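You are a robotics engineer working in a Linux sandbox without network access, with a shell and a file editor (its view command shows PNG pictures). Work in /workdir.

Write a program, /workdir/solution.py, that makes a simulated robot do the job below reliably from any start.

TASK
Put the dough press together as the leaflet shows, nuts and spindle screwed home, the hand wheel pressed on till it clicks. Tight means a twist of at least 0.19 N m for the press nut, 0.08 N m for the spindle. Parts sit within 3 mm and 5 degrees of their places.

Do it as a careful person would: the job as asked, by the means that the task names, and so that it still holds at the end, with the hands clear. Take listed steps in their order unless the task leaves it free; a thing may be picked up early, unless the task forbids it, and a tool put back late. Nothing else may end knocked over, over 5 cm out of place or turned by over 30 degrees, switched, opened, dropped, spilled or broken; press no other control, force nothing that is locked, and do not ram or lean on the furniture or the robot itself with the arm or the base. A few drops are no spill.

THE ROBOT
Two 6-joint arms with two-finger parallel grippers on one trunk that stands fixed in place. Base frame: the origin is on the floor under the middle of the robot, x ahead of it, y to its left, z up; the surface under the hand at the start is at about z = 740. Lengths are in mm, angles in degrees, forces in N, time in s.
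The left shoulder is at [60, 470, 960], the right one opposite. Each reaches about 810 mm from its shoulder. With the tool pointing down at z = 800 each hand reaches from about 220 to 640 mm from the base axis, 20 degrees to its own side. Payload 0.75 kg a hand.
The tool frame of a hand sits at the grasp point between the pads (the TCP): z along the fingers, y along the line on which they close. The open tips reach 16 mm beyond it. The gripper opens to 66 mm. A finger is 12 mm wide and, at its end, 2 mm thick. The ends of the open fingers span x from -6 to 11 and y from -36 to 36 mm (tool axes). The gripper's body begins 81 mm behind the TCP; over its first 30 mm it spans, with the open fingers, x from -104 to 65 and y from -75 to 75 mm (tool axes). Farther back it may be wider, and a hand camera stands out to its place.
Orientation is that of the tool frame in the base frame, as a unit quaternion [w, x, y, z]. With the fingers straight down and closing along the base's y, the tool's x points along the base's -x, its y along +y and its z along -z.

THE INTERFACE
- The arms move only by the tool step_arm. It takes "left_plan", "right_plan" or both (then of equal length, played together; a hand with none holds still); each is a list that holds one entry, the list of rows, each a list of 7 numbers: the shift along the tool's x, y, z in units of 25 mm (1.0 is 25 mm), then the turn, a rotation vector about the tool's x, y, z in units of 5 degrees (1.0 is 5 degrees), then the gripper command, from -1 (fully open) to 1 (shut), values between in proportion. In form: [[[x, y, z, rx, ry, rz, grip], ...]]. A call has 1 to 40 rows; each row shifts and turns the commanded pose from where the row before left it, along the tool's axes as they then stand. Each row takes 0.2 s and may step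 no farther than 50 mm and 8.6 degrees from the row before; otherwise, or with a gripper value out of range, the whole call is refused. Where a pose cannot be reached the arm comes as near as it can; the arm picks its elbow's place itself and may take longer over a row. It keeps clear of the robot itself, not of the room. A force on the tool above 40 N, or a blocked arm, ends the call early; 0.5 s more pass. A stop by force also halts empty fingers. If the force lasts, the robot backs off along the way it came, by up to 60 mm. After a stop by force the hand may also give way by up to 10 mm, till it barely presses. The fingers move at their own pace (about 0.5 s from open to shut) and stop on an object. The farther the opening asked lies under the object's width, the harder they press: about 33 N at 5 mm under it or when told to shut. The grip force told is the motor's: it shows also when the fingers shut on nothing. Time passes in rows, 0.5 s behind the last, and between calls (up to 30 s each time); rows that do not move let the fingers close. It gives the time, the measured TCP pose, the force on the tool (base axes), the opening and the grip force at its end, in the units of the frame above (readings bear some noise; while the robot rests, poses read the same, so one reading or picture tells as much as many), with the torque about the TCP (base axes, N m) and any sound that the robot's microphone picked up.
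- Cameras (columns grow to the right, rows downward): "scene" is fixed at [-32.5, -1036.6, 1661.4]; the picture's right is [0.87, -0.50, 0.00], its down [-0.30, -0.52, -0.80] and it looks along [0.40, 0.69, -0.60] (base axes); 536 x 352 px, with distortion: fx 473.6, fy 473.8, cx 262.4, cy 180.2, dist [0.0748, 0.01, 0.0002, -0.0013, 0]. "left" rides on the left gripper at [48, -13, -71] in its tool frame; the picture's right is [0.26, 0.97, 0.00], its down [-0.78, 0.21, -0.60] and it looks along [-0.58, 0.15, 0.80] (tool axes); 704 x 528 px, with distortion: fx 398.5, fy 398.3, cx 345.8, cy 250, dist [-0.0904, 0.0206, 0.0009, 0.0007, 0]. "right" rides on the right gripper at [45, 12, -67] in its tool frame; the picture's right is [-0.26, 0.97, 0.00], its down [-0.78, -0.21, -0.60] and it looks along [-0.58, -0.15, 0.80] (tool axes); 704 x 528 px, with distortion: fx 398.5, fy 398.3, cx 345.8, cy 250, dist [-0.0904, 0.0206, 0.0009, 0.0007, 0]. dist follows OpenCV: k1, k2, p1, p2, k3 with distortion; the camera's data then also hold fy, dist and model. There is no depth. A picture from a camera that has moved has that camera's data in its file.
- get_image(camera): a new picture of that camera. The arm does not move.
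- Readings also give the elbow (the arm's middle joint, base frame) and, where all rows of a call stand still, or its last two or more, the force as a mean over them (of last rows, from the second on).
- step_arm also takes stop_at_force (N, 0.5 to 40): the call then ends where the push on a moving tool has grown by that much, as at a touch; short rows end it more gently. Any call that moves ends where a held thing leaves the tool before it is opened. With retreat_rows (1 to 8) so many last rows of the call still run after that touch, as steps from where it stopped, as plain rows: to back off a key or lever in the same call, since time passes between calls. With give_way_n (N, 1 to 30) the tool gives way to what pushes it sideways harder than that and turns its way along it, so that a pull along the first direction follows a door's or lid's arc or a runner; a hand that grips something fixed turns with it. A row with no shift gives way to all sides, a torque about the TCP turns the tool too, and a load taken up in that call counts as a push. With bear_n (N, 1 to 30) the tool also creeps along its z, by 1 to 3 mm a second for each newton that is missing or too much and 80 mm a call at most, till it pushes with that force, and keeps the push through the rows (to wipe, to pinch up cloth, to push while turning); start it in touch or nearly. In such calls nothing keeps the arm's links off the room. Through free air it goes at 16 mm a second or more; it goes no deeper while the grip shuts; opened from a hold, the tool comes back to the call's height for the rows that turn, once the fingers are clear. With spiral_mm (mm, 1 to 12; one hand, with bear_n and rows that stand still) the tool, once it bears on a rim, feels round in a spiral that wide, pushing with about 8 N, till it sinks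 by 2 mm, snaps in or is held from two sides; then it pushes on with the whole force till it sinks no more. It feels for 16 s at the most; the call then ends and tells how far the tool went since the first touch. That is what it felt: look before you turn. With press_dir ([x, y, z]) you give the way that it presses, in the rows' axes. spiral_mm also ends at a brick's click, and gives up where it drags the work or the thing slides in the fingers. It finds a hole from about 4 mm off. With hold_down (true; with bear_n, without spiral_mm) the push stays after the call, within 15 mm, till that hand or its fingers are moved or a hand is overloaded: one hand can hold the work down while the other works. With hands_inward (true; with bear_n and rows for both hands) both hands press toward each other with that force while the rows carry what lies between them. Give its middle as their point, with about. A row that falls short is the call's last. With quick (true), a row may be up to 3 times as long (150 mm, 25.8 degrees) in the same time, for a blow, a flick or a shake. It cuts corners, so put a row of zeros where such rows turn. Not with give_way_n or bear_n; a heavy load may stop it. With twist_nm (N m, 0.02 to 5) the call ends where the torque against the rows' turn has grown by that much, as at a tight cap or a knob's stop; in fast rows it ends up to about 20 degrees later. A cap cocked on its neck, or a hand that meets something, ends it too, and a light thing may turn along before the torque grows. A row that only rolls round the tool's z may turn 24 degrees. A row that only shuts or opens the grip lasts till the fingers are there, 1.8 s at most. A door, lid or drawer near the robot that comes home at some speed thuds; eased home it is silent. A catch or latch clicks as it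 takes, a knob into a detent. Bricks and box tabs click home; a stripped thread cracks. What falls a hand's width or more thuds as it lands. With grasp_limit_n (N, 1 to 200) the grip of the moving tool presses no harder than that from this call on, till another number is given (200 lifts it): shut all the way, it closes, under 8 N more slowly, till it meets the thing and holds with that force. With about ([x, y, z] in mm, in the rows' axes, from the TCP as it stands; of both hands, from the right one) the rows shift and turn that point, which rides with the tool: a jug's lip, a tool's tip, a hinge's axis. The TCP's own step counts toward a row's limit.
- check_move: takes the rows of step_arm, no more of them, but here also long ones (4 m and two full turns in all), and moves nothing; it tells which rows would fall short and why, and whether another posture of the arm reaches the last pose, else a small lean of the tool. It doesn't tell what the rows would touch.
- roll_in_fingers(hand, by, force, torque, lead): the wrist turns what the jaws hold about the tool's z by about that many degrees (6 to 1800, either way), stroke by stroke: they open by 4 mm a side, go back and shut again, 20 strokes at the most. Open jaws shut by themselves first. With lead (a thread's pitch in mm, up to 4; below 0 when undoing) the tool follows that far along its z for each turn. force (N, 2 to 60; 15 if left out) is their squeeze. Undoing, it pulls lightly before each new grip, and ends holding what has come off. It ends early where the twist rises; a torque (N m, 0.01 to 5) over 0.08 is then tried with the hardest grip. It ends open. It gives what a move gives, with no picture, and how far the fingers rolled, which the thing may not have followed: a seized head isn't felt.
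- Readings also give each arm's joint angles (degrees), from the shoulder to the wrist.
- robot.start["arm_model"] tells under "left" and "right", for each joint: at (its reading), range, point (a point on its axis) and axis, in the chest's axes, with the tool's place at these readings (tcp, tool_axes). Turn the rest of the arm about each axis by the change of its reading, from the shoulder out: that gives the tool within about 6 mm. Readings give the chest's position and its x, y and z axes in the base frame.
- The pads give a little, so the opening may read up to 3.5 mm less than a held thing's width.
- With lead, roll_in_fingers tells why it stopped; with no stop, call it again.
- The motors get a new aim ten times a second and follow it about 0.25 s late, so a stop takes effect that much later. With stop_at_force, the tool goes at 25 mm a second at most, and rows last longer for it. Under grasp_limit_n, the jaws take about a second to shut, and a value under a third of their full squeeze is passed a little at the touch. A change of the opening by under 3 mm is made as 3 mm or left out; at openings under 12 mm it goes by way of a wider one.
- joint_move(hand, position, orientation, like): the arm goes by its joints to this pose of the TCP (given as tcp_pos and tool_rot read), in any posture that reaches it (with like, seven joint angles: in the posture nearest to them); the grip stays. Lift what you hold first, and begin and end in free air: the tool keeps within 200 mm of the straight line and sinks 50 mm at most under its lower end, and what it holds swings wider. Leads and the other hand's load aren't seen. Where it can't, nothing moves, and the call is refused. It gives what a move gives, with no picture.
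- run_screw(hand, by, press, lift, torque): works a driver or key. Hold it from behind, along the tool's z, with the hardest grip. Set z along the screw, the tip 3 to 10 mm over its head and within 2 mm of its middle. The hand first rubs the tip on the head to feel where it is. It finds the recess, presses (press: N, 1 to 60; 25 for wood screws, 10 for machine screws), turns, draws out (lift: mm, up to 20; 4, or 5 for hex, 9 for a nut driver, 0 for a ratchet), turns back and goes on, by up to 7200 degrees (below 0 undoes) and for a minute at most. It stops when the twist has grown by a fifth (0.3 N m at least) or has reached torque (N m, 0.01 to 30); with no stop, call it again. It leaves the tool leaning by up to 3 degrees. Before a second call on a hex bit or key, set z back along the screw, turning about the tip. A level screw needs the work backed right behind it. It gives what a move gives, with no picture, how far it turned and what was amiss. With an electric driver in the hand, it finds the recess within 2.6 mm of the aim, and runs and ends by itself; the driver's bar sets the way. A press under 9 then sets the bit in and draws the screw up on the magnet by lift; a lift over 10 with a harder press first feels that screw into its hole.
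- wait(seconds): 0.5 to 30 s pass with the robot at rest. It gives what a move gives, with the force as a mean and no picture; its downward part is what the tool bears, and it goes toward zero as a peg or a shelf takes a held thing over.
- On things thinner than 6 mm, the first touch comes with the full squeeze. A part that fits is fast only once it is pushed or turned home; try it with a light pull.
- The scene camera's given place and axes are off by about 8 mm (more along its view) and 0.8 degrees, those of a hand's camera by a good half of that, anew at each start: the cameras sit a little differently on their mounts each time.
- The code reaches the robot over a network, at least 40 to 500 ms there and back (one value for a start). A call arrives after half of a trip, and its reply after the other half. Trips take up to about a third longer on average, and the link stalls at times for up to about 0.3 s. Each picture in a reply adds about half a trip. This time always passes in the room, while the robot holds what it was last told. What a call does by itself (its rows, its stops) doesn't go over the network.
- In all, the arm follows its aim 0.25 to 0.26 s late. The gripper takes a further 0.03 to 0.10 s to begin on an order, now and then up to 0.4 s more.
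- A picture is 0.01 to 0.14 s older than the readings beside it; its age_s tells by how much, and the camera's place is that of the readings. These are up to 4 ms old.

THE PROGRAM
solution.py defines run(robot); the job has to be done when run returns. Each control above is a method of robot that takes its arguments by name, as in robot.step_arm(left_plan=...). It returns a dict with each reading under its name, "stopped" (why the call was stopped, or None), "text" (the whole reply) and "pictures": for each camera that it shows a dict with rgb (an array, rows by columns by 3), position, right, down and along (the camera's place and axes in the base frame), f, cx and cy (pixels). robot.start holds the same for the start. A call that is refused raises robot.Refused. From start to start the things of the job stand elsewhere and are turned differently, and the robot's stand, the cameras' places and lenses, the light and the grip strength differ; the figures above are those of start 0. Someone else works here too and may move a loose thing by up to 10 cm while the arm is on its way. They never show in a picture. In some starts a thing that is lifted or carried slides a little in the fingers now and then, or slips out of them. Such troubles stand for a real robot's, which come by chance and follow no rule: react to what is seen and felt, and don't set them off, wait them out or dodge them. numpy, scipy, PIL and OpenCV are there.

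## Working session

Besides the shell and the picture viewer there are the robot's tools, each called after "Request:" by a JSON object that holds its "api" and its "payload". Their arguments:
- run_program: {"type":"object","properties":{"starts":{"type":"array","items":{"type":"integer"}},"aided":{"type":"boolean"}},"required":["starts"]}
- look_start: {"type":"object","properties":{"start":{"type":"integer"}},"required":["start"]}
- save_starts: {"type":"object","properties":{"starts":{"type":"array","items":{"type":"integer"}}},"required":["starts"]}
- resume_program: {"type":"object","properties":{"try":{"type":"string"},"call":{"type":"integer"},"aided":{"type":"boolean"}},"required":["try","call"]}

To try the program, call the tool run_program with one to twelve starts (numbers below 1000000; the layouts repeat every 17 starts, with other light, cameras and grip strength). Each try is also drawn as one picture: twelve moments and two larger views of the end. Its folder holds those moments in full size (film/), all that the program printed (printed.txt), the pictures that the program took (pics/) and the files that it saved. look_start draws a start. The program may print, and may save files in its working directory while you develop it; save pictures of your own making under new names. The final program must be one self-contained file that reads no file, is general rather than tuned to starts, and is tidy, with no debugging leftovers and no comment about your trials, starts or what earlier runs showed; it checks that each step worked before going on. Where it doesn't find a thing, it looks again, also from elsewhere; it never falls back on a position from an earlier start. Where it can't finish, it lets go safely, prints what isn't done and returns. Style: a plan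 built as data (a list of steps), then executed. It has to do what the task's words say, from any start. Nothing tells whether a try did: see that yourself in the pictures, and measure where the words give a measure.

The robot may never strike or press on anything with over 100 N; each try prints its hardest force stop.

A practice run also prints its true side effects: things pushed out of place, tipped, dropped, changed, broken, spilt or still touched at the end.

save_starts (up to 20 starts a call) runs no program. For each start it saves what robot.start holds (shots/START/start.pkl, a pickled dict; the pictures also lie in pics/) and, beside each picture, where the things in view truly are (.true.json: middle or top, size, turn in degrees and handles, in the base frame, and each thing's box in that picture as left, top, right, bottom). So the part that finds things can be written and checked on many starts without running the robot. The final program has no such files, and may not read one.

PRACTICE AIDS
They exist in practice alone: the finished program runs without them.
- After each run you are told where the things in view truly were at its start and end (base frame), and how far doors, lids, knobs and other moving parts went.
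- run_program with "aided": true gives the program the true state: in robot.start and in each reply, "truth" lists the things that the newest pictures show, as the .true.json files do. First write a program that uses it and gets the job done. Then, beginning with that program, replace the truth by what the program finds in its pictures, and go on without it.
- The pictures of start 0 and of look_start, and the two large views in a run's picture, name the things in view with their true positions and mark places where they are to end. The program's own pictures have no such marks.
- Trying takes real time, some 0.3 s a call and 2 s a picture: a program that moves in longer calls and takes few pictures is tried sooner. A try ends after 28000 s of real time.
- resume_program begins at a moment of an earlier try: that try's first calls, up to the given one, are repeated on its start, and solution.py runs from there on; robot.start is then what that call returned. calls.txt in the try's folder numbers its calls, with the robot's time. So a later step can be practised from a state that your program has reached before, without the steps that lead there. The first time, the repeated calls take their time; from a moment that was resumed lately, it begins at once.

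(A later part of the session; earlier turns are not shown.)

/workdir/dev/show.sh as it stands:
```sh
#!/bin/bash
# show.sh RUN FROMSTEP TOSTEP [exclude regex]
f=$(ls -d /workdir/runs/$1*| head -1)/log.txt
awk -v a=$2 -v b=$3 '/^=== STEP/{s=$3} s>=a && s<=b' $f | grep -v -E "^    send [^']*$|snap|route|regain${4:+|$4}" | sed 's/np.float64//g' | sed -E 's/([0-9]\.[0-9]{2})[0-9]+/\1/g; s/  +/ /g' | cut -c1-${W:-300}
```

Request:
{"api": "run_program", "payload": {"starts": [7,2,14], "aided": true}}

```text
start 7: the program ran to its end; ended at 1601 s after 789 calls; force stops 0; side effects: none; picture: runs/014_start7/film.png
truly, at the start (base frame, mm): press stand middle [406.0, 27.0, 823.0], turned -73.0 degrees; ribbon die middle [461.0, 357.0, 752.0], turned 140.0 degrees; noodle die middle [402.0, 201.0, 752.0], turned 95.0 degrees; press barrel middle [582.0, 354.0, 773.0], turned -121.0 degrees; piston middle [532.0, 220.0, 776.0], turned 108.0 degrees; yoke middle [572.0, -345.0, 754.0], turned -125.0 degrees; press nut middle [323.0, -125.0, 747.0], turned -73.0 degrees; press nut middle [334.0, -187.0, 747.0], turned 32.0 degrees; spindle middle [394.0, -385.0, 754.0], turned 1.0 degrees; hand wheel middle [481.0, -194.0, 752.0], turned -171.0 degrees; yoke tray middle [510.0, -290.0, 752.0], turned -90.0 degrees; barrel tray middle [510.0, 270.0, 747.0], turned -90.0 degrees; press leaflet middle [777.0, -25.0, 873.0], turned -91.0 degrees
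truly, at the end (base frame, mm): press stand middle [297.0, 48.0, 823.0], turned 160.0 degrees; ribbon die middle [312.0, 87.0, 762.0], turned 90.0 degrees; noodle die middle [287.0, 19.0, 803.0], turned -61.0 degrees; press barrel middle [287.0, 19.0, 835.0], turned -155.0 degrees; piston middle [287.0, 19.0, 843.0], turned 57.0 degrees; yoke middle [286.0, 19.0, 892.0], turned 160.0 degrees; press nut middle [239.0, 37.0, 901.0], turned -95.0 degrees; press nut middle [339.0, -27.0, 761.0], turned 129.0 degrees; spindle middle [281.0, -84.0, 750.0], turned 136.0 degrees; hand wheel middle [320.0, -61.0, 766.0], turned -11.0 degrees; teal t-shirt middle [466.0, 545.0, 775.0], its own corners (two of the hem, then the upper outer ends) [[532.0, 541.0, 741.0], [474.0, 540.0, 741.0], [431.0, 640.0, 741.0], [521.0, 467.0, 746.0]], the middle of its top edge [379.0, 546.0, 748.0], 19% lying open; yoke tray middle [510.0, -290.0, 752.0], turned -90.0 degrees; blue tea towel middle [490.0, -626.0, 761.0], its own corners [[480.0, -572.0, 741.0], [561.0, -721.0, 741.0], [509.0, -716.0, 757.0], [394.0, -517.0, 741.0]], 23% lying open; barrel tray middle [510.0, 270.0, 747.0], turned -90.0 degrees; orange dish cloth middle [235.0, -721.0, 752.0], its own corners [[193.0, -702.0, 741.0], [156.0, -744.0, 740.0], [329.0, -819.0, 741.0], [309.0, -644.0, 741.0]], 46% lying open

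start 2: the program ran to its end; ended at 499 s after 266 calls; force stops 0; side effects: none; picture: runs/014_start2/film.png
truly, at the start (base frame, mm): press stand middle [490.0, -42.0, 823.0], turned -115.0 degrees; ribbon die middle [441.0, 245.0, 752.0], turned 154.0 degrees; noodle die middle [447.0, 161.0, 752.0], turned -69.0 degrees; press barrel middle [537.0, 315.0, 773.0], turned 99.0 degrees; piston middle [448.0, 320.0, 776.0], turned -99.0 degrees; yoke middle [644.0, -286.0, 754.0], turned -101.0 degrees; press nut middle [431.0, -275.0, 751.0], turned -120.0 degrees; press nut middle [441.0, -352.0, 751.0], turned 1.0 degrees; spindle middle [479.0, -405.0, 754.0], turned 114.0 degrees; hand wheel middle [541.0, -372.0, 752.0], turned -150.0 degrees; barrel tray middle [546.0, 219.0, 747.0], turned -92.0 degrees; yoke tray middle [539.0, -320.0, 752.0], turned -87.0 degrees
truly, at the end (base frame, mm): press stand middle [335.0, 0.0, 823.0], turned 137.0 degrees; ribbon die middle [364.0, 31.0, 762.0], turned -172.0 degrees; noodle die middle [315.0, -23.0, 803.0], turned -51.0 degrees; press barrel middle [315.0, -23.0, 835.0], turned 41.0 degrees; piston middle [314.0, -24.0, 843.0], turned -142.0 degrees; yoke middle [635.0, -289.0, 754.0], turned -109.0 degrees; press nut middle [431.0, -275.0, 751.0], turned -120.0 degrees; spindle middle [477.0, -406.0, 754.0], turned 169.0 degrees; hand wheel middle [541.0, -372.0, 752.0], turned -150.0 degrees; yoke tray middle [539.0, -320.0, 752.0], turned -87.0 degrees; press leaflet middle [821.0, -80.0, 873.0], turned -87.0 degrees; teal t-shirt middle [516.0, 495.0, 775.0], its own corners (two of the hem, then the upper outer ends) [[582.0, 491.0, 741.0], [524.0, 490.0, 741.0],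 [482.0, 589.0, 741.0], [571.0, 417.0, 746.0]], the middle of its top edge [429.0, 496.0, 748.0], 19% lying open; cream dough cloth middle [758.0, -584.0, 763.0], its own corners [[817.0, -531.0, 749.0], [806.0, -656.0, 757.0], [789.0, -626.0, 792.0], [732.0, -498.0, 741.0]], 24% lying open; blue tea towel middle [540.0, -677.0, 761.0], its own corners [[530.0, -622.0, 741.0], [611.0, -771.0, 741.0], [559.0, -767.0, 757.0], [444.0, -567.0, 741.0]], 23% lying open; barrel tray middle [546.0, 219.0, 747.0], turned -92.0 degrees
Not done: put the yoke on the studs (the yoke slipped out of the fingers)

start 14: the program ran to its end; ended at 808 s after 397 calls; force stops 0; side effects: none; picture: runs/014_start14/film.png
truly, at the start (base frame, mm): press stand middle [438.0, 4.0, 823.0], turned 109.0 degrees; ribbon die middle [531.0, 311.0, 752.0], turned 63.0 degrees; noodle die middle [406.0, 183.0, 752.0], turned -43.0 degrees; press barrel middle [495.0, 174.0, 773.0], turned 153.0 degrees; piston middle [389.0, 279.0, 776.0], turned -76.0 degrees; yoke middle [587.0, -276.0, 754.0], turned 95.0 degrees; press nut middle [310.0, -201.0, 747.0], turned -153.0 degrees; press nut middle [434.0, -134.0, 747.0], turned 112.0 degrees; spindle middle [416.0, -371.0, 754.0], turned 93.0 degrees; hand wheel middle [499.0, -370.0, 752.0], turned 7.0 degrees; barrel tray middle [499.0, 272.0, 747.0], turned -77.0 degrees; yoke tray middle [510.0, -290.0, 752.0], turned -90.0 degrees
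truly, at the end (base frame, mm): press stand middle [349.0, -16.0, 823.0], turned 160.0 degrees; ribbon die middle [363.0, 23.0, 762.0], turned -30.0 degrees; noodle die middle [339.0, -43.0, 803.0], turned -30.0 degrees; press barrel middle [339.0, -43.0, 835.0], turned 136.0 degrees; piston middle [339.0, -43.0, 843.0], turned -111.0 degrees; yoke middle [339.0, -44.0, 892.0], turned 160.0 degrees; press nut middle [292.0, -27.0, 901.0], turned -144.0 degrees; press nut middle [386.0, -61.0, 901.0], turned 71.0 degrees; spindle middle [426.0, -370.0, 754.0], turned 20.0 degrees; hand wheel middle [499.0, -370.0, 752.0], turned 7.0 degrees; yoke tray middle [510.0, -290.0, 752.0], turned -90.0 degrees; teal t-shirt middle [466.0, 545.0, 775.0], its own corners (two of the hem, then the upper outer ends) [[532.0, 541.0, 741.0], [474.0, 540.0, 741.0], [432.0, 639.0, 741.0], [521.0, 467.0, 746.0]], the middle of its top edge [379.0, 546.0, 748.0], 19% lying open; blue tea towel middle [490.0, -627.0, 761.0], its own corners [[480.0, -572.0, 741.0], [561.0, -721.0, 741.0], [509.0, -717.0, 757.0], [394.0, -517.0, 741.0]], 23% lying open; barrel tray middle [498.0, 272.0, 747.0], turned -77.0 degrees; cream dough cloth middle [708.0, -534.0, 763.0], its own corners [[767.0, -481.0, 749.0], [756.0, -606.0, 757.0], [739.0, -576.0, 792.0], [682.0, -448.0, 741.0]], 24% lying open
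Not done: screw the spindle home (no hand can get at the spindle)
```

```bash
cd /workdir; dev/show.sh 014_start14 9 10 "truth|  stand|loose|held"
```

```text
=== STEP 9 screw the first nut home t 415.9 cpu 55.22 calls 208
 fetch first nut 17.42 ('right', (0.0), array([ 47., 28., 113., -0., 38., 2.]))
 creep 10.5 [ 1.61 1.58 -7.15]
 creep 3 [ 2.01 1.24 -7.13]
 creep 0.5 [ 1.22 0.27 -4.36]
 creep 0.5 [ 0.76 -0.39 -1.15]
 creep 0.5 [ 0.66 -0.68 -0.45]
 creep 0.5 [ 0.23 -0.44 0.43]
 closed first nut 24.1 33.4 [-0.66 -0.2 -0.03 -0.01 0.46 -0.28]
 best turn 9.31 225
 creep 7 [-0.84 0.67 -6.34]
 creep 4 [-0.93 0.19 -3.66]
 creep 2.5 [-1.16 -0.61 -3.27]
 creep 2.5 [-0.75 0.31 0.34]
 creep 2.5 [-0.45 0.72 1.24]
 creep 2.5 [0.69 0.03 1.54]
 sunk 12.2 [-0.13 0.8 6.81 0.37 0.13 -0.29] [-0.1, 0.2, 6.3]
 stroke 0 True twist 0.07 rolled 160.0 lag [-0.14 0.33 0.08 0.04 0.31 -0.84] dz -0.96 24.7 11.3 
 watch first nut (0.55, (0.92), (1.43), 81.08) [-0.18 -1.11 0.27 0.11 -0.1 -0. ] z 160.88 tcp [ 49.17 30.05 176.08]
 stroke 1 True twist 0.03 rolled 160.0 lag [-0.15 0.47 0.34 0.09 0.02 -0.67] dz -0.26 25.4 8.4 
 watch first nut (0.54, (0.87), (1.37), 80.04) [-0.5 -1.27 -0.36 0.04 -0.05 -0. ] z 160.52 tcp [ 49.7 31.73 173.57]
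 stroke 2 True twist 0.06 rolled 160.0 lag [-0.12 0.69 0.24 0.01 0.32 -0.31] dz -0.19 24.8 9.7 
 watch first nut (0.53, (0.90), (1.39), 81.39) [-0.21 -1.32 -0.97 0.01 -0.08 -0. ] z 159.56 tcp [ 49.48 30.1 173.55]
 stroke 3 True twist -0.0 rolled 160.0 lag [-0.11 0.66 0.37 0.03 -0.04 -0.36] dz 0.12 25.4 8.1 
 watch first nut (0.56, (0.90), (1.43), 81.31) [-0.09 -0.9 -1.43 0.17 -0.05 -0. ] z 158.13 tcp [ 49.37 30.77 172.76]
 stroke 4 True twist 0.02 rolled 160.0 lag [-0.15 0.71 0.45 0.03 0.18 -0.66] dz -0.12 24.8 9.6 
 watch first nut (0.55, (0.90), (1.40), 81.07) [-0.22 -0.81 -0.68 0.1 -0.12 -0. ] z 157.45 tcp [ 49.22 30.1 172.42]
 stroke 5 True twist 0.02 rolled 160.0 lag [-0.1 0.79 0.29 0.01 0.17 -0.28] dz 0.19 25.4 7.8 
 watch first nut (0.53, (0.88), (1.37), 81.45) [-0.27 -0.88 -0.17 0.12 -0.08 -0. ] z 157.28 tcp [ 49.86 31.15 172.05]
 stroke 6 True twist -0.0 rolled 160.0 lag [-0.14 0.84 0.37 -0.06 0.54 -0.72] dz -0.24 24.8 9.2 
 watch first nut (0.58, (0.80), (1.34), 81.10) [-0.34 -0.9 -0.89 0. -0.08 -0. ] z 156.39 tcp [ 49.15 31.2 172.24]
 stroke 7 True twist 0.13 rolled 160.0 lag [ 0.59 0.74 -0.14 0.06 -1.09 -1.11] dz 3.2 15.7 8.9 
 watch first nut (0.56, (0.86), (1.42), 80.61) [-0.15 2.57 0.03 -0.09 -0.04 -0. ] z 156.42 tcp [ 49.29 30.76 172.87]
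 tighten 0 twist 0.2 rolled -98.5 lag [-0.09 0.81 0.33 -0.04 0.56 -1.6 ] 24.5 
 tighten 1 twist 0.28 rolled -97.0 lag [-0.07 0.71 0.48 -0.09 0.38 -2.36] 24.5 
 tighten 2 twist 0.37 rolled -95.5 lag [-0.05 0.73 0.46 -0.14 0.41 -2.21] 24.5 
 watch first nut (0.56, (0.88), (1.45), 76.33) [ 0.24 2.03 0.59 0.01 0.07 -0. ] z 157.01 tcp [ 49.08 29.58 201.47]
=== STEP 10 screw the second nut home t 575.0 cpu 62.52 calls 285
 fetch second nut 17.1 ('right', (0.0), array([ 42., 47., 75., 0., 58., -33.]))
 creep 10.5 [ 0.2 1.76 -7.13]
 creep 3 [ 1.26 1.4 -7.03]
 creep 0.5 [ 0.58 0.75 -4.47]
 creep 0.5 [0.79 0.88 0.08]
 creep 0.5 [-0.46 0.08 0.33]
 closed second nut 24.5 33.4 [-0.26 -0.51 0.12 -0.27 0.58 -0.26]
 best turn 9.32 180
 creep 7 [-0.39 0.06 -3.82]
 creep 4 [-0.11 -0.07 -4.1 ]
 creep 2.5 [ 0.33 0.31 -2.84]
 creep 2.5 [-0.1 -0.34 -1.79]
 creep 2.5 [-0.2 -0.2 1.26]
 sunk 12.2 [ 0.4 1.02 12.63 1.28 -0.08 -0.13] [6.2, 7.2, 15.2]
 sunk 12.2 [ 1.05 2.61 11.67 2.17 -0.28 -0.36] [3.0, 4.2, 17.8]
 felt 12.2 [-1.96 1.38 4.59 2.08 -0.05 0.02] [2.8, 2.7, 1.2]
 stroke 0 True twist 0.01 rolled 160.0 lag [-0.01 0.16 -0.22 0.02 0.33 -0.61] dz -0.35 24.1 33.0 
 watch second nut (0.56, (0.84), (1.40), 81.25) [ 0.96 -1.01 3.26 0.04 0.02 -0. ] z 161.64 tcp [-49.49 29.83 175.49]
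 stroke 1 True twist 0.08 rolled 160.0 lag [-0.04 0.31 -0.16 0.13 0.1 -0.47] dz -0.4 24.8 32.6 
 watch second nut (0.62, (0.77), (1.39), 82.05) [ 0.77 -1.18 -0.73 -0.03 0. -0. ] z 160.91 tcp [-49.51 29.64 175.89]
 stroke 2 True twist -0.02 rolled 160.0 lag [ 0.06 0.09 0.12 -0.04 -0.15 -0.51] dz -0.52 24.7 32.7 
 watch second nut (0.58, (0.76), (1.35), 80.99) [ 1.02 -1.17 -0.69 0.01 0.06 0. ] z 160.22 tcp [-49.18 30.04 175.84]
 stroke 3 True twist -0.01 rolled 160.0 lag [ 0.02 0.16 0. -0.01 -0. -0.55] dz -0.58 24.1 32.4 
 watch second nut (0.63, (0.70), (1.34), 81.77) [ 1.05 -1.12 -0.87 -0.05 0.01 -0. ] z 159.35 tcp [-48.81 29.74 176. ]
 stroke 4 True twist 0.02 rolled 160.0 lag [-0.02 0.25 -0.16 0.13 0.15 -0.62] dz -0.56 24.8 33.0 
 watch second nut (0.62, (0.69), (1.31), 80.58) [ 0.74 -1.02 -1.02 -0.05 0.08 -0. ] z 158.34 tcp [-49.43 30.32 175.9 ]
 stroke 5 True twist -0.02 rolled 160.0 lag [ 0.02 0.19 -0.09 -0.01 0.06 -0.56] dz -0.62 24.1 32.7 
 watch second nut (0.56, (0.65), (1.21), 81.31) [ 0.86 -1.09 -0.95 0. 0.01 -0. ] z 157.38 tcp [-49.28 30.2 176.37]
 stroke 6 True twist 0.01 rolled 160.0 lag [ 0.07 0.12 0.01 -0.04 -0.07 -0.49] dz -1.11 24.1 32.9 
 watch second nut (0.59, (0.65), (1.24), 81.25) [ 0.91 -1.18 -0.93 0.07 0.05 -0. ] z 156.45 tcp [-48.98 29.52 175.49]
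 send 14 725.3 lag [ 0.01 0.11 0.16 -0.15 0.09 -198.04] ['stopped in row 6 (right hand): the torque grew by the amount asked; the commanded pose is now the measured one']
 stroke 7 False twist -0.29 rolled -38.04 lag [0. 0. 0. 0. 0. 0.] dz 0.14 24.1 33.0 ['stopped in row 6 (right hand): the torque grew by the amount asked; the commanded pose is now the measured one']
 watch second nut (0.57, (0.93), (1.50), 80.54) [ 0.38 0.02 0.2 -0.02 0.03 0. ] z 156.65 tcp [-49.37 31.19 174.31]
 tighten 0 twist 0.04 rolled -98.5 lag [ 0.02 -0.15 0.29 -0.1 -0.45 -2.63] 24.3 
 tighten 1 twist 0.15 rolled -97.0 lag [-0.01 -0.07 0.13 -0.06 -0.32 -2.98] 24.3 
 tighten 2 twist 0.21 rolled -95.5 lag [-0. -0.07 0.15 -0.12 -0.33 -3.41] 24.1 
 tighten 3 twist 0.22 rolled -94.0 lag [-0.02 -0.02 0.05 -0.08 -0.23 -3.63] 24.1 
 tighten 4 twist 0.26 rolled -92.5 lag [ 0.04 -0.14 0.27 -0.18 -0.45 -3.51] 24.1 
 tighten 5 twist 0.31 rolled -91.0 lag [ 0.05 -0.01 0.04 -0.19 -0.19 -4.04] 24.1 
 tighten 6 twist 0.35 rolled -89.5 lag [ 0.01 -0.05 0.11 -0.1 -0.27 -4.27] 24.1 
 tighten 7 twist 0.37 rolled -88.0 lag [ 0.02 -0.13 0.25 -0.12 -0.42 -4.45] 24.1 
 tighten 8 twist 0.39 rolled -86.5 lag [ 0.04 -0.11 0.22 -0.17 -0.39 -4.58] 24.1 
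 tighten 9 twist 0.44 rolled -85.0 lag [ 0.02 -0.06 0.13 -0.12 -0.29 -4.8 ] 24.3 
 tighten 10 twist 0.42 rolled -79.0 lag [-0.13 -0.07 0.15 -0.05 -0.34 -4.71] 24.5 
 tighten 11 twist 0.15 rolled -73.0 lag [-0.29 -0.07 0.18 -0.08 -0.23 -3.07] 24.3 
 tighten 12 twist 0.29 rolled -67.0 lag [-0.35 -0.03 0.1 -0.11 0.12 -3.91] 23.9 
 tighten 13 twist 0.4 rolled -61.0 lag [-0.45 -0.14 0.25 -0.22 0.15 -4.38] 23.9 
 tighten 14 twist 0.34 rolled -55.0 lag [-0.53 -0.1 0.2 -0.29 0.41 -4.06] 23.2 
 tighten 15 twist 0.18 rolled -49.0 lag [-0.55 -0.05 0.11 -0.32 0.99 -3.21] 22.0 
 tighten 16 twist 0.3 rolled -43.0 lag [-0.62 -0.17 0.34 -0.29 1.12 -3.98] 21.2 
 tighten 17 twist 0.34 rolled -37.0 lag [-0.64 -0.3 0.6 -0.35 1.16 -4.37] 20.7 
 tighten 18 twist 0.2 rolled -31.0 lag [-0.74 -0.46 0.67 -0.37 1.17 -2.92] 16.7 
 tighten 19 twist 0.45 rolled -25.0 lag [-0.71 -0.6 0.91 -0.42 1.08 -4.89] 16.2 
 tighten 20 twist 0.12 rolled -19.0 lag [-0.66 -0.47 0.67 -0.52 1.35 -2.84] 12.4 
 tighten 21 twist 0.3 rolled -13.0 lag [-0.69 -0.43 0.63 -0.36 1.62 -3.86] 11.3 
 watch second nut (0.37, (0.88), (1.26), 76.46) [-1.78 -0.97 3.39 0.01 -0.02 -0. ] z 160.04 tcp [-50.3 30.98 213.59]
```

```bash
cd /workdir; W=230 dev/show.sh 014_start7 9 12 "truth|  stand|loose|creep|tighten [1-9]" | awk '/stroke/{n++} n%16<4 || !/stroke|watch/' | head -120
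```

```text
=== STEP 9 screw the first nut home t 653.4 cpu 75.62 calls 319
 fetch first nut 17.39 ('right', (0.0), array([ 35., 19., 133., -0., 28., 5.]))
 closed first nut 24.2 30.6 [0.53 0.09 1.61 0.13 0.11 0.28]
 held first nut 0.62 57.9 [ 0.31 0.3 0.1 0.57 -0.13 -0.01]
 best turn 9.32 195
 held first nut 0.71 57.83 [ 0.11 0.25 -0.29 0.14 0.05 0. ]
 held first nut 0.67 57.82 [ 0.04 0.06 -0.1 0.08 0.03 0. ]
 sunk 12.2 [ 0.91 0.09 6.44 -0.1 0.05 0.2 ] [2.0, 5.5, 11.0]
 stroke 0 True twist 0.01 rolled 160.0 lag [ 0.23 0.65 0. 0.04 -0.09 -0.13] dz -0.79 24.6 11.4 
 watch first nut (0.61, (0.77), (1.31), 70.69) [-0.15 -0.19 0.71 -0.1 -0.13 0. ] z 160.95 tcp [ 50.04 32.92 173.59]
 stroke 1 True twist 0.04 rolled 160.0 lag [ 0.25 0.83 0.14 -0.02 -0.25 -0.35] dz -0.39 24.6 8.2 
 watch first nut (0.59, (0.80), (1.30), 69.15) [ 0.01 -0.19 -0.73 -0.09 -0.1 0. ] z 160.23 tcp [ 50.32 33.56 170.05]
 stroke 2 True twist 0.07 rolled 160.0 lag [ 0.17 0.92 0.29 0.13 -0.18 -0.45] dz 1.71 24.6 8.3 
 watch first nut (0.61, (0.77), (1.28), 73.74) [-0.01 -0.02 -0.71 -0.13 -0.06 -0. ] z 159.51 tcp [ 50.13 31.86 170.91]
 send 14 804.5 lag [ 1.25 0.95 -0.42 0.14 -1.66 -0.5 ] ['stopped in row 14 (right hand): the held thing left the tool; the commanded pose is now the measured one']
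 tighten 0 twist -0.01 rolled -98.5 lag [-0.99 -0.37 0.61 0.05 0.57 -0.55] 0.0 
=== STEP 10 screw the second nut home t 838.0 cpu 82.21 calls 414
 fetch second nut 17.5 ('right', (0.0), array([ 46., 30., 110., -0., 40., 1.]))
 closed second nut 24.2 31.1 [-0.31 -0.38 2.28 -0.1 0.48 0.38]
 held second nut 0.58 58.11 [0.14 0.14 0.23 0.1 0.21 0. ]
 best turn 9.16 195
 held second nut 0.59 58.02 [-0.09 -0. -0.19 -0.26 0.59 0. ]
 held second nut 0.59 57.01 [-0.12 0. 0.06 -0.02 0.37 -0. ]
 sunk 12.2 [ 0.03 0.2 7.81 -0.14 0.55 -0.29] [4.0, 7.5, 0.0]
 send 3 890.1 lag [-0.19 1.81 -0.3 -0.1 0.46 0.04] ['heard: thud']
 stroke 7 True twist 0.03 rolled 160.0 lag [-0.2 1.04 -0.03 0.06 0.04 -0.45] dz -1.49 0.0 24.4 
 watch second nut (0.20, (0.00), (0.20), 74.92) [-0.13 0.09 -0.32 -0.02 -0.03 0. ] z 154.19 tcp [-50.94 31.71 171.65]
 stroke 8 True twist 0.01 rolled 160.0 lag [-0.09 1.16 -0.25 0.17 0.45 -0.51] dz -1.21 0.0 24.4 
 watch second nut (0.18, (0.00), (0.18), 76.33) [-0.44 0.47 0.11 -0.02 -0.02 -0. ] z 154.3 tcp [-49.98 31.54 169.76]
 stroke 9 True twist 0.01 rolled 160.0 lag [-0.04 1.15 -0.24 -0.08 0.43 -0.36] dz 1.71 0.0 24.3 
 watch second nut (0.18, (0.00), (0.19), 75.89) [ 0.11 -0.01 0.45 -0.01 0.01 0. ] z 154.75 tcp [-50.26 30.33 172.38]
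 stroke 10 True twist 0.02 rolled 160.0 lag [-0.14 1.12 0.02 0.07 0.27 -0.06] dz -0.21 0.0 23.9 
 watch second nut (0.21, (0.00), (0.21), 76.19) [-0.15 0.07 -0.09 -0. -0.01 -0. ] z 154.66 tcp [-51.25 31.13 169.4 ]
 tighten 0 twist 0.06 rolled -98.5 lag [-0.96 0.99 0.49 -0.04 0.01 -0.29] 0.0 
=== STEP 11 screw the spindle home t 1121.0 cpu 92.63 calls 565
 fetch spindle 8.93 ('right', (35.0), array([ 38., 51., 91., -34., 88., -80.]))
 closed spindle 8.5 31.3 [ 1. 0.3 -1.02 0.23 0.63 -0.69]
 held spindle 0.49 74.94 [ 1.06 -0.22 0.53 -0.43 -0.71 0.27]
 best turn 7.9 195
 held spindle 0.52 77.56 [-2.21 -2.14 0.2 -2.5 2.27 0.09]
 held spindle 0.5 78.37 [-0.56 -0.44 -0.24 -0.49 0.34 0.06]
 sunk 26.3 [ 3.92 5.2 30.43 2.37 -1.88 -0.08] [3.8, 6.3, 14.0]
 sunk 26.3 [ 5.26 6.36 29.39 3.48 -2.72 0.02] [4.0, 8.1, 18.8]
 send 3 1183.4 lag [ 0.14 -0.57 -3.63 0.84 3.13 -0.95] ['the right tool went since the first touch: [-1.0, -0.7, 0.5]']
 felt 26.3 [ 2.7 4.35 29.59 1.71 -1.42 -0.04] [-1.0, -0.3, 9.7]
 best turn 7.66 195
 held spindle 0.5 75.79 [-1.08 -1. 1.34 -1.66 1.61 0.04]
 held spindle 0.53 74.73 [-0.16 -0.19 0.11 -0.32 0.2 0.04]
 sunk 26.3 [ 3.38 4.4 30.81 1.75 -1.59 0.02] [2.5, 6.3, 15.3]
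 sunk 26.3 [ 4.93 5.69 30.62 3.03 -2.72 -0.1 ] [3.2, 8.4, 23.2]
 send 3 1223.8 lag [-0.21 -1.22 -3.43 2.07 3.42 -2.63] ['the right tool went since the first touch: [-1.0, -0.7, 0.7]']
 felt 26.3 [ 2.07 3.4 30.96 1.01 -1.05 0.16] [-1.3, -0.3, 10.8]
 best turn 7.1 180
 held spindle 0.41 69.8 [ 0.51 -0.21 0.39 0.09 -0.73 0.14]
 held spindle 0.5 72.38 [-2.06 -1.86 -0.02 -2.01 2.11 0.03]
 sunk 26.3 [ 2.6 2.28 25.71 -2.52 1.91 -0.2 ] [-0.9, -2.1, 6.8]
 sunk 26.3 [-1.08 3.11 17.68 -2.13 2.15 -0.41] [1.5, 2.7, 5.0]
 sunk 26.3 [-1.43 2.98 15.6 -1.96 2.18 -0.2 ] [0.1, 2.4, 6.1]
 send 3 1250.0 lag [ 0.14 0.39 -0.05 -0.02 0.45 0.05] ['heard: thud']
 stroke 7 True twist -0.03 rolled 160.0 lag [ 0.1 1.08 0.16 -0.06 0.31 -0.29] dz 0.2 0.0 16.1 
 watch spindle (0.15, (0.74), (0.39), 78.49) [-0.19 0.18 -0.23 0.01 -0.01 -0. ] z 153.35 tcp [ 1.08 32.27 196.56]
 stroke 8 True twist 0.0 rolled 160.0 lag [ 0.06 1.11 -0.01 -0.06 0.45 -0.33] dz -1.3 0.0 17.9 
 watch spindle (0.14, (0.74), (0.38), 77.68) [ 0.06 -0.01 -0.29 0. -0.02 0. ] z 153.05 tcp [ 1.1 31.89 196.13]
 stroke 9 True twist -0.01 rolled 160.0 lag [ 0.05 1.06 0.36 0. -0.02 -0.52] dz 0.1 0.0 18.3 
 watch spindle (0.15, (0.74), (0.39), 78.49) [-0. 0.12 -0.01 -0.03 -0.03 0. ] z 153.04 tcp [ 1.33 32.14 196.29]
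 stroke 10 True twist 0.0 rolled 160.0 lag [ 0.05 1.07 0.2 0.15 0.2 -0.37] dz 0.21 0.0 18.3 
 watch spindle (0.15, (0.73), (0.38), 80.29) [ 0.07 -0.03 0.42 0.01 0.02 0. ] z 153.47 tcp [ 0.71 30.95 197.51]
 tighten 0 twist 0.01 rolled -98.5 lag [ 0.09 1.09 0.31 -0.17 0.2 -0.3 ] 0.0 
=== STEP 12 press the hand wheel on t 1535.9 cpu 107.1 calls 754
 fetch hand wheel 16.75 ('right', (0.0), array([ 33., 46., 77., -0., 57., -61.]))
 closed hand wheel 49.7 31.2 [-0.53 -0.22 -1.38 -0.85 0.64 -0.25]
 held hand wheel 0.69 151.0 [ 0.15 -0.17 0.18 -0.18 -0.15 -0.05]
 best turn 9.32 180
 held hand wheel 0.68 151.0 [ 0.02 -0.05 0.1 -0.12 -0.19 -0.02]
 held hand wheel 0.68 151.0 [ 0.04 0.03 -0.03 0.05 -0.14 0.01]
 sunk 14.0 [-1.79 0.91 6.44 -0.06 0.12 -0.02] [9.2, 18.2, 3.6]
 sunk 14.0 [-1.97 0.77 -2.86 -0.15 0.05 -0.03] [11.7, 24.7, 3.4]
 send 3 1592.7 lag [ 0.05 2.87 -0.62 0.13 0.78 -0.02] ['heard: thud']
 seated hand wheel (0.20, (0.26), (0.45), 160.0) [-0.13 -2.21 -6.26 0.01 -0. 0.35]
```

```bash
cd /workdir; awk '/^=== STEP/{s=$3} s==10' runs/014_start7/log.txt | sed 's/np.float64//g' | sed -E 's/([0-9]\.[0-9]{2})[0-9]+/\1/g; s/  +/ /g' | cut -c1-220 | grep -v "^ truth" | sed -n 22,62p;  awk '/^=== STEP/{s=$3} s==11' runs/014_start7/log.txt | grep -E "snap|truth" | sed -E "s/\[\('ribbon.*'yoke'/ yoke/" | head -24
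```

```text
 creep 0.5 [0.53 0.53 2.78]
 send 4 859.3 lag [ 0.08 0.16 0.91 -0.28 -0.36 0.17] 
 send 3 860.9 lag [-0.07 0.3 0.75 0.01 -0.17 -0.1 ] 
 closed second nut 24.2 31.1 [-0.31 -0.38 2.28 -0.1 0.48 0.38]
 send 7 863.1 lag [ 0.2 1.78 -0.08 -0.11 -0.37 0.22] 
 held second nut 0.58 58.11 [0.14 0.14 0.23 0.1 0.21 0. ]
 snap s055_held
 best turn 9.16 195
 route right [337.33 7.95 951.99] cost 1.6 room 28.75 7 3
 send 22 869.0 lag [-0.16 2.02 -0.55 0.14 0.63 -0.02] 
 held second nut 0.59 58.02 [-0.09 -0. -0.19 -0.26 0.59 0. ]
 stand right 0.09 132.63 [-0.01 -0.61 0.24 -0.08 -0. 0.01] 0.26
 send 10 872.5 lag [-0.13 2.8 -1.19 0.13 1.16 0.07] 
 held second nut 0.59 57.01 [-0.12 0. 0.06 -0.02 0.37 -0. ]
 stand right 0.06 108.82 [-0.16 -0.23 0.12 -0.04 0.02 -0.01] 0.06
 creep 7 [ 0.66 -0.58 -1.74]
 send 4 874.8 lag [-0.08 2.64 -0.85 0.19 1.08 0.13] 
 creep 4 [ 0.94 0.97 -3.09]
 send 4 876.4 lag [-0.08 2.26 -0.59 0.22 0.79 0.13] 
 creep 2.5 [ 0.18 -0.03 -4.4 ]
 send 4 878.0 lag [-0.02 2.29 -0.92 0.1 0.89 0.19] 
 creep 2.5 [-0.18 -0.76 -2.31]
 send 4 879.5 lag [-0. 2.42 -0.93 0.12 1.03 0.2 ] 
 creep 2.5 [0.47 0.2 0.7 ]
 send 4 881.1 lag [ 0.02 2.3 -0.75 0.12 0.97 0.22] 
 creep 2.5 [0.47 0.3 0.5 ]
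 send 4 882.7 lag [ 0.04 2.19 -0.58 0.11 0.92 0.24] 
 send 6 884.7 lag [ 0.03 1.85 -0.57 0.14 0.82 0.23] 
 sunk 12.2 [ 0.03 0.2 7.81 -0.14 0.55 -0.29] [4.0, 7.5, 0.0]
 send 3 886.1 lag [ 0.03 1.85 -0.58 0.14 0.84 0.23] 
 send 7 888.7 lag [-0.25 1.71 -0.14 0.11 0.3 -0.6 ] 
 stroke 0 True twist 0.01 rolled 160.0 lag [-0.25 1.71 -0.14 0.11 0.3 -0.6 ] dz -0.99 24.2 31.0 
 send 3 890.1 lag [-0.19 1.81 -0.3 -0.1 0.46 0.04] ['heard: thud']
 send 14 893.7 lag [ 0.02 1.64 -0.26 0.06 0.38 0.49] 
 stand right 0.34 239.15 [-0.23 1.89 0.12 0.13 0.02 0.02] 3.1
 watch second nut (0.19, (0.00), (0.20), 75.95) [-0.48 0.62 -0.88 -0.01 -0. 0. ] z 160.73 tcp [-49.87 30.28 178.25]
 snap s056_watch
 send 4 896.0 lag [ 0.01 1.67 -0.42 0.06 0.5 0.27] 
 send 3 897.6 lag [ 0.01 1.64 -0.41 0.06 0.52 0.26] 
 send 14 901.2 lag [-0.21 1.55 -0.03 0.14 0.11 -0.56] 
 stroke 1 True twist -0.03 rolled 160.0 lag [-0.21 1.55 -0.03 0.14 0.11 -0.56] dz -1.09 0.0 22.8 
  snap s074_spindle
  snap s075_spindle
  snap s076_held
  snap s077_watch
  truth  yoke, [0.4, 31.0, 152.0]), ('press nut', [50.7, 30.2, 161.0]), ('press nut', [-65.1, 56.1, 21.0])] believed held None stand [297.0, 48.0, 823.0] 160.0
  snap s078_watch
  truth  yoke, [0.4, 31.0, 152.0]), ('press nut', [50.7, 30.2, 161.0]), ('press nut', [-65.1, 56.1, 21.0])] believed held None stand [297.0, 48.0, 823.0] 160.0
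  snap s079_watch
  truth  yoke, [0.4, 31.0, 152.0]), ('press nut', [50.7, 30.2, 161.0]), ('press nut', [-65.1, 56.1, 21.0])] believed held None stand [297.0, 48.0, 823.0] 160.0
  snap s080_watch
  truth  yoke, [0.4, 31.0, 152.0]), ('press nut', [50.7, 30.2, 161.0]), ('press nut', [-65.1, 56.1, 21.0])] believed held None stand [297.0, 48.0, 823.0] 160.0
  snap s081_watch
  truth  yoke, [0.4, 31.0, 152.0]), ('press nut', [50.7, 30.2, 161.0]), ('press nut', [-65.1, 56.1, 21.0])] believed held None stand [297.0, 48.0, 823.0] 160.0
  snap s082_watch
  truth  yoke, [0.4, 31.0, 152.0]), ('press nut', [50.7, 30.2, 161.0]), ('press nut', [-65.1, 56.1, 21.0])] believed held None stand [297.0, 48.0, 823.0] 160.0
  snap s083_watch
  truth  yoke, [0.4, 31.0, 152.0]), ('press nut', [50.7, 30.2, 161.0]), ('press nut', [-65.1, 56.1, 21.0])] believed held None stand [297.0, 48.0, 823.0] 160.0
  snap s084_watch
  truth  yoke, [0.4, 31.0, 152.0]), ('press nut', [50.7, 30.2, 161.0]), ('press nut', [-65.1, 56.1, 21.0])] believed held None stand [297.0, 48.0, 823.0] 160.0
  snap s085_watch
  truth  yoke, [0.4, 31.0, 152.0]), ('press nut', [50.7, 30.2, 161.0]), ('press nut', [-65.1, 56.1, 21.0])] believed held None stand [297.0, 48.0, 823.0] 160.0
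  snap s086_watch
  truth  yoke, [0.4, 31.0, 152.0]), ('press nut', [50.7, 30.2, 161.0]), ('press nut', [-65.1, 56.1, 21.0])] believed held None stand [297.0, 48.0, 823.0] 160.0
  snap s087_watch
```

```bash
cd /workdir; wc -l src/* dev/*.py
```

```text
   152 src/10_math.py
   227 src/20_shapes.py
   194 src/30_view.py
   193 src/40_arm.py
   110 src/50_gauge.py
    84 src/55_things.py
   181 src/60_bench.py
    46 src/65_grips.py
    58 src/70_setup.py
   131 src/75_carry.py
   156 src/80_stand.py
   182 src/85_seat.py
    40 src/90_plan.py
    41 dev/base.py
    22 dev/bot2.py
    14 dev/build.py
    26 dev/c1.py
    32 dev/c2.py
    25 dev/c3.py
    45 dev/c4.py
    27 dev/carve.py
    21 dev/crop.py
    58 dev/d3.py
    31 dev/data.py
    59 dev/dbg.py
    38 dev/dims.py
    20 dev/e2.py
    24 dev/e3.py
    19 dev/e4.py
    41 dev/e5.py
    49 dev/e6.py
    34 dev/e7.py
    30 dev/f1.py
    22 dev/g1.py
    13 dev/g2.py
    19 dev/kin.py
    12 dev/layouts.py
    10 dev/leaf.py
   229 dev/lib0.py
    10 dev/mont.py
    11 dev/sheet.py
     8 dev/t1.py
    22 dev/t10.py
    17 dev/t2.py
     8 dev/t3.py
    25 dev/t4.py
    26 dev/t5.py
    22 dev/t6.py
    29 dev/t7.py
    24 dev/t8.py
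    17 dev/t9.py
   169 dev/vis.py
    33 dev/x1.py
  3136 total
```

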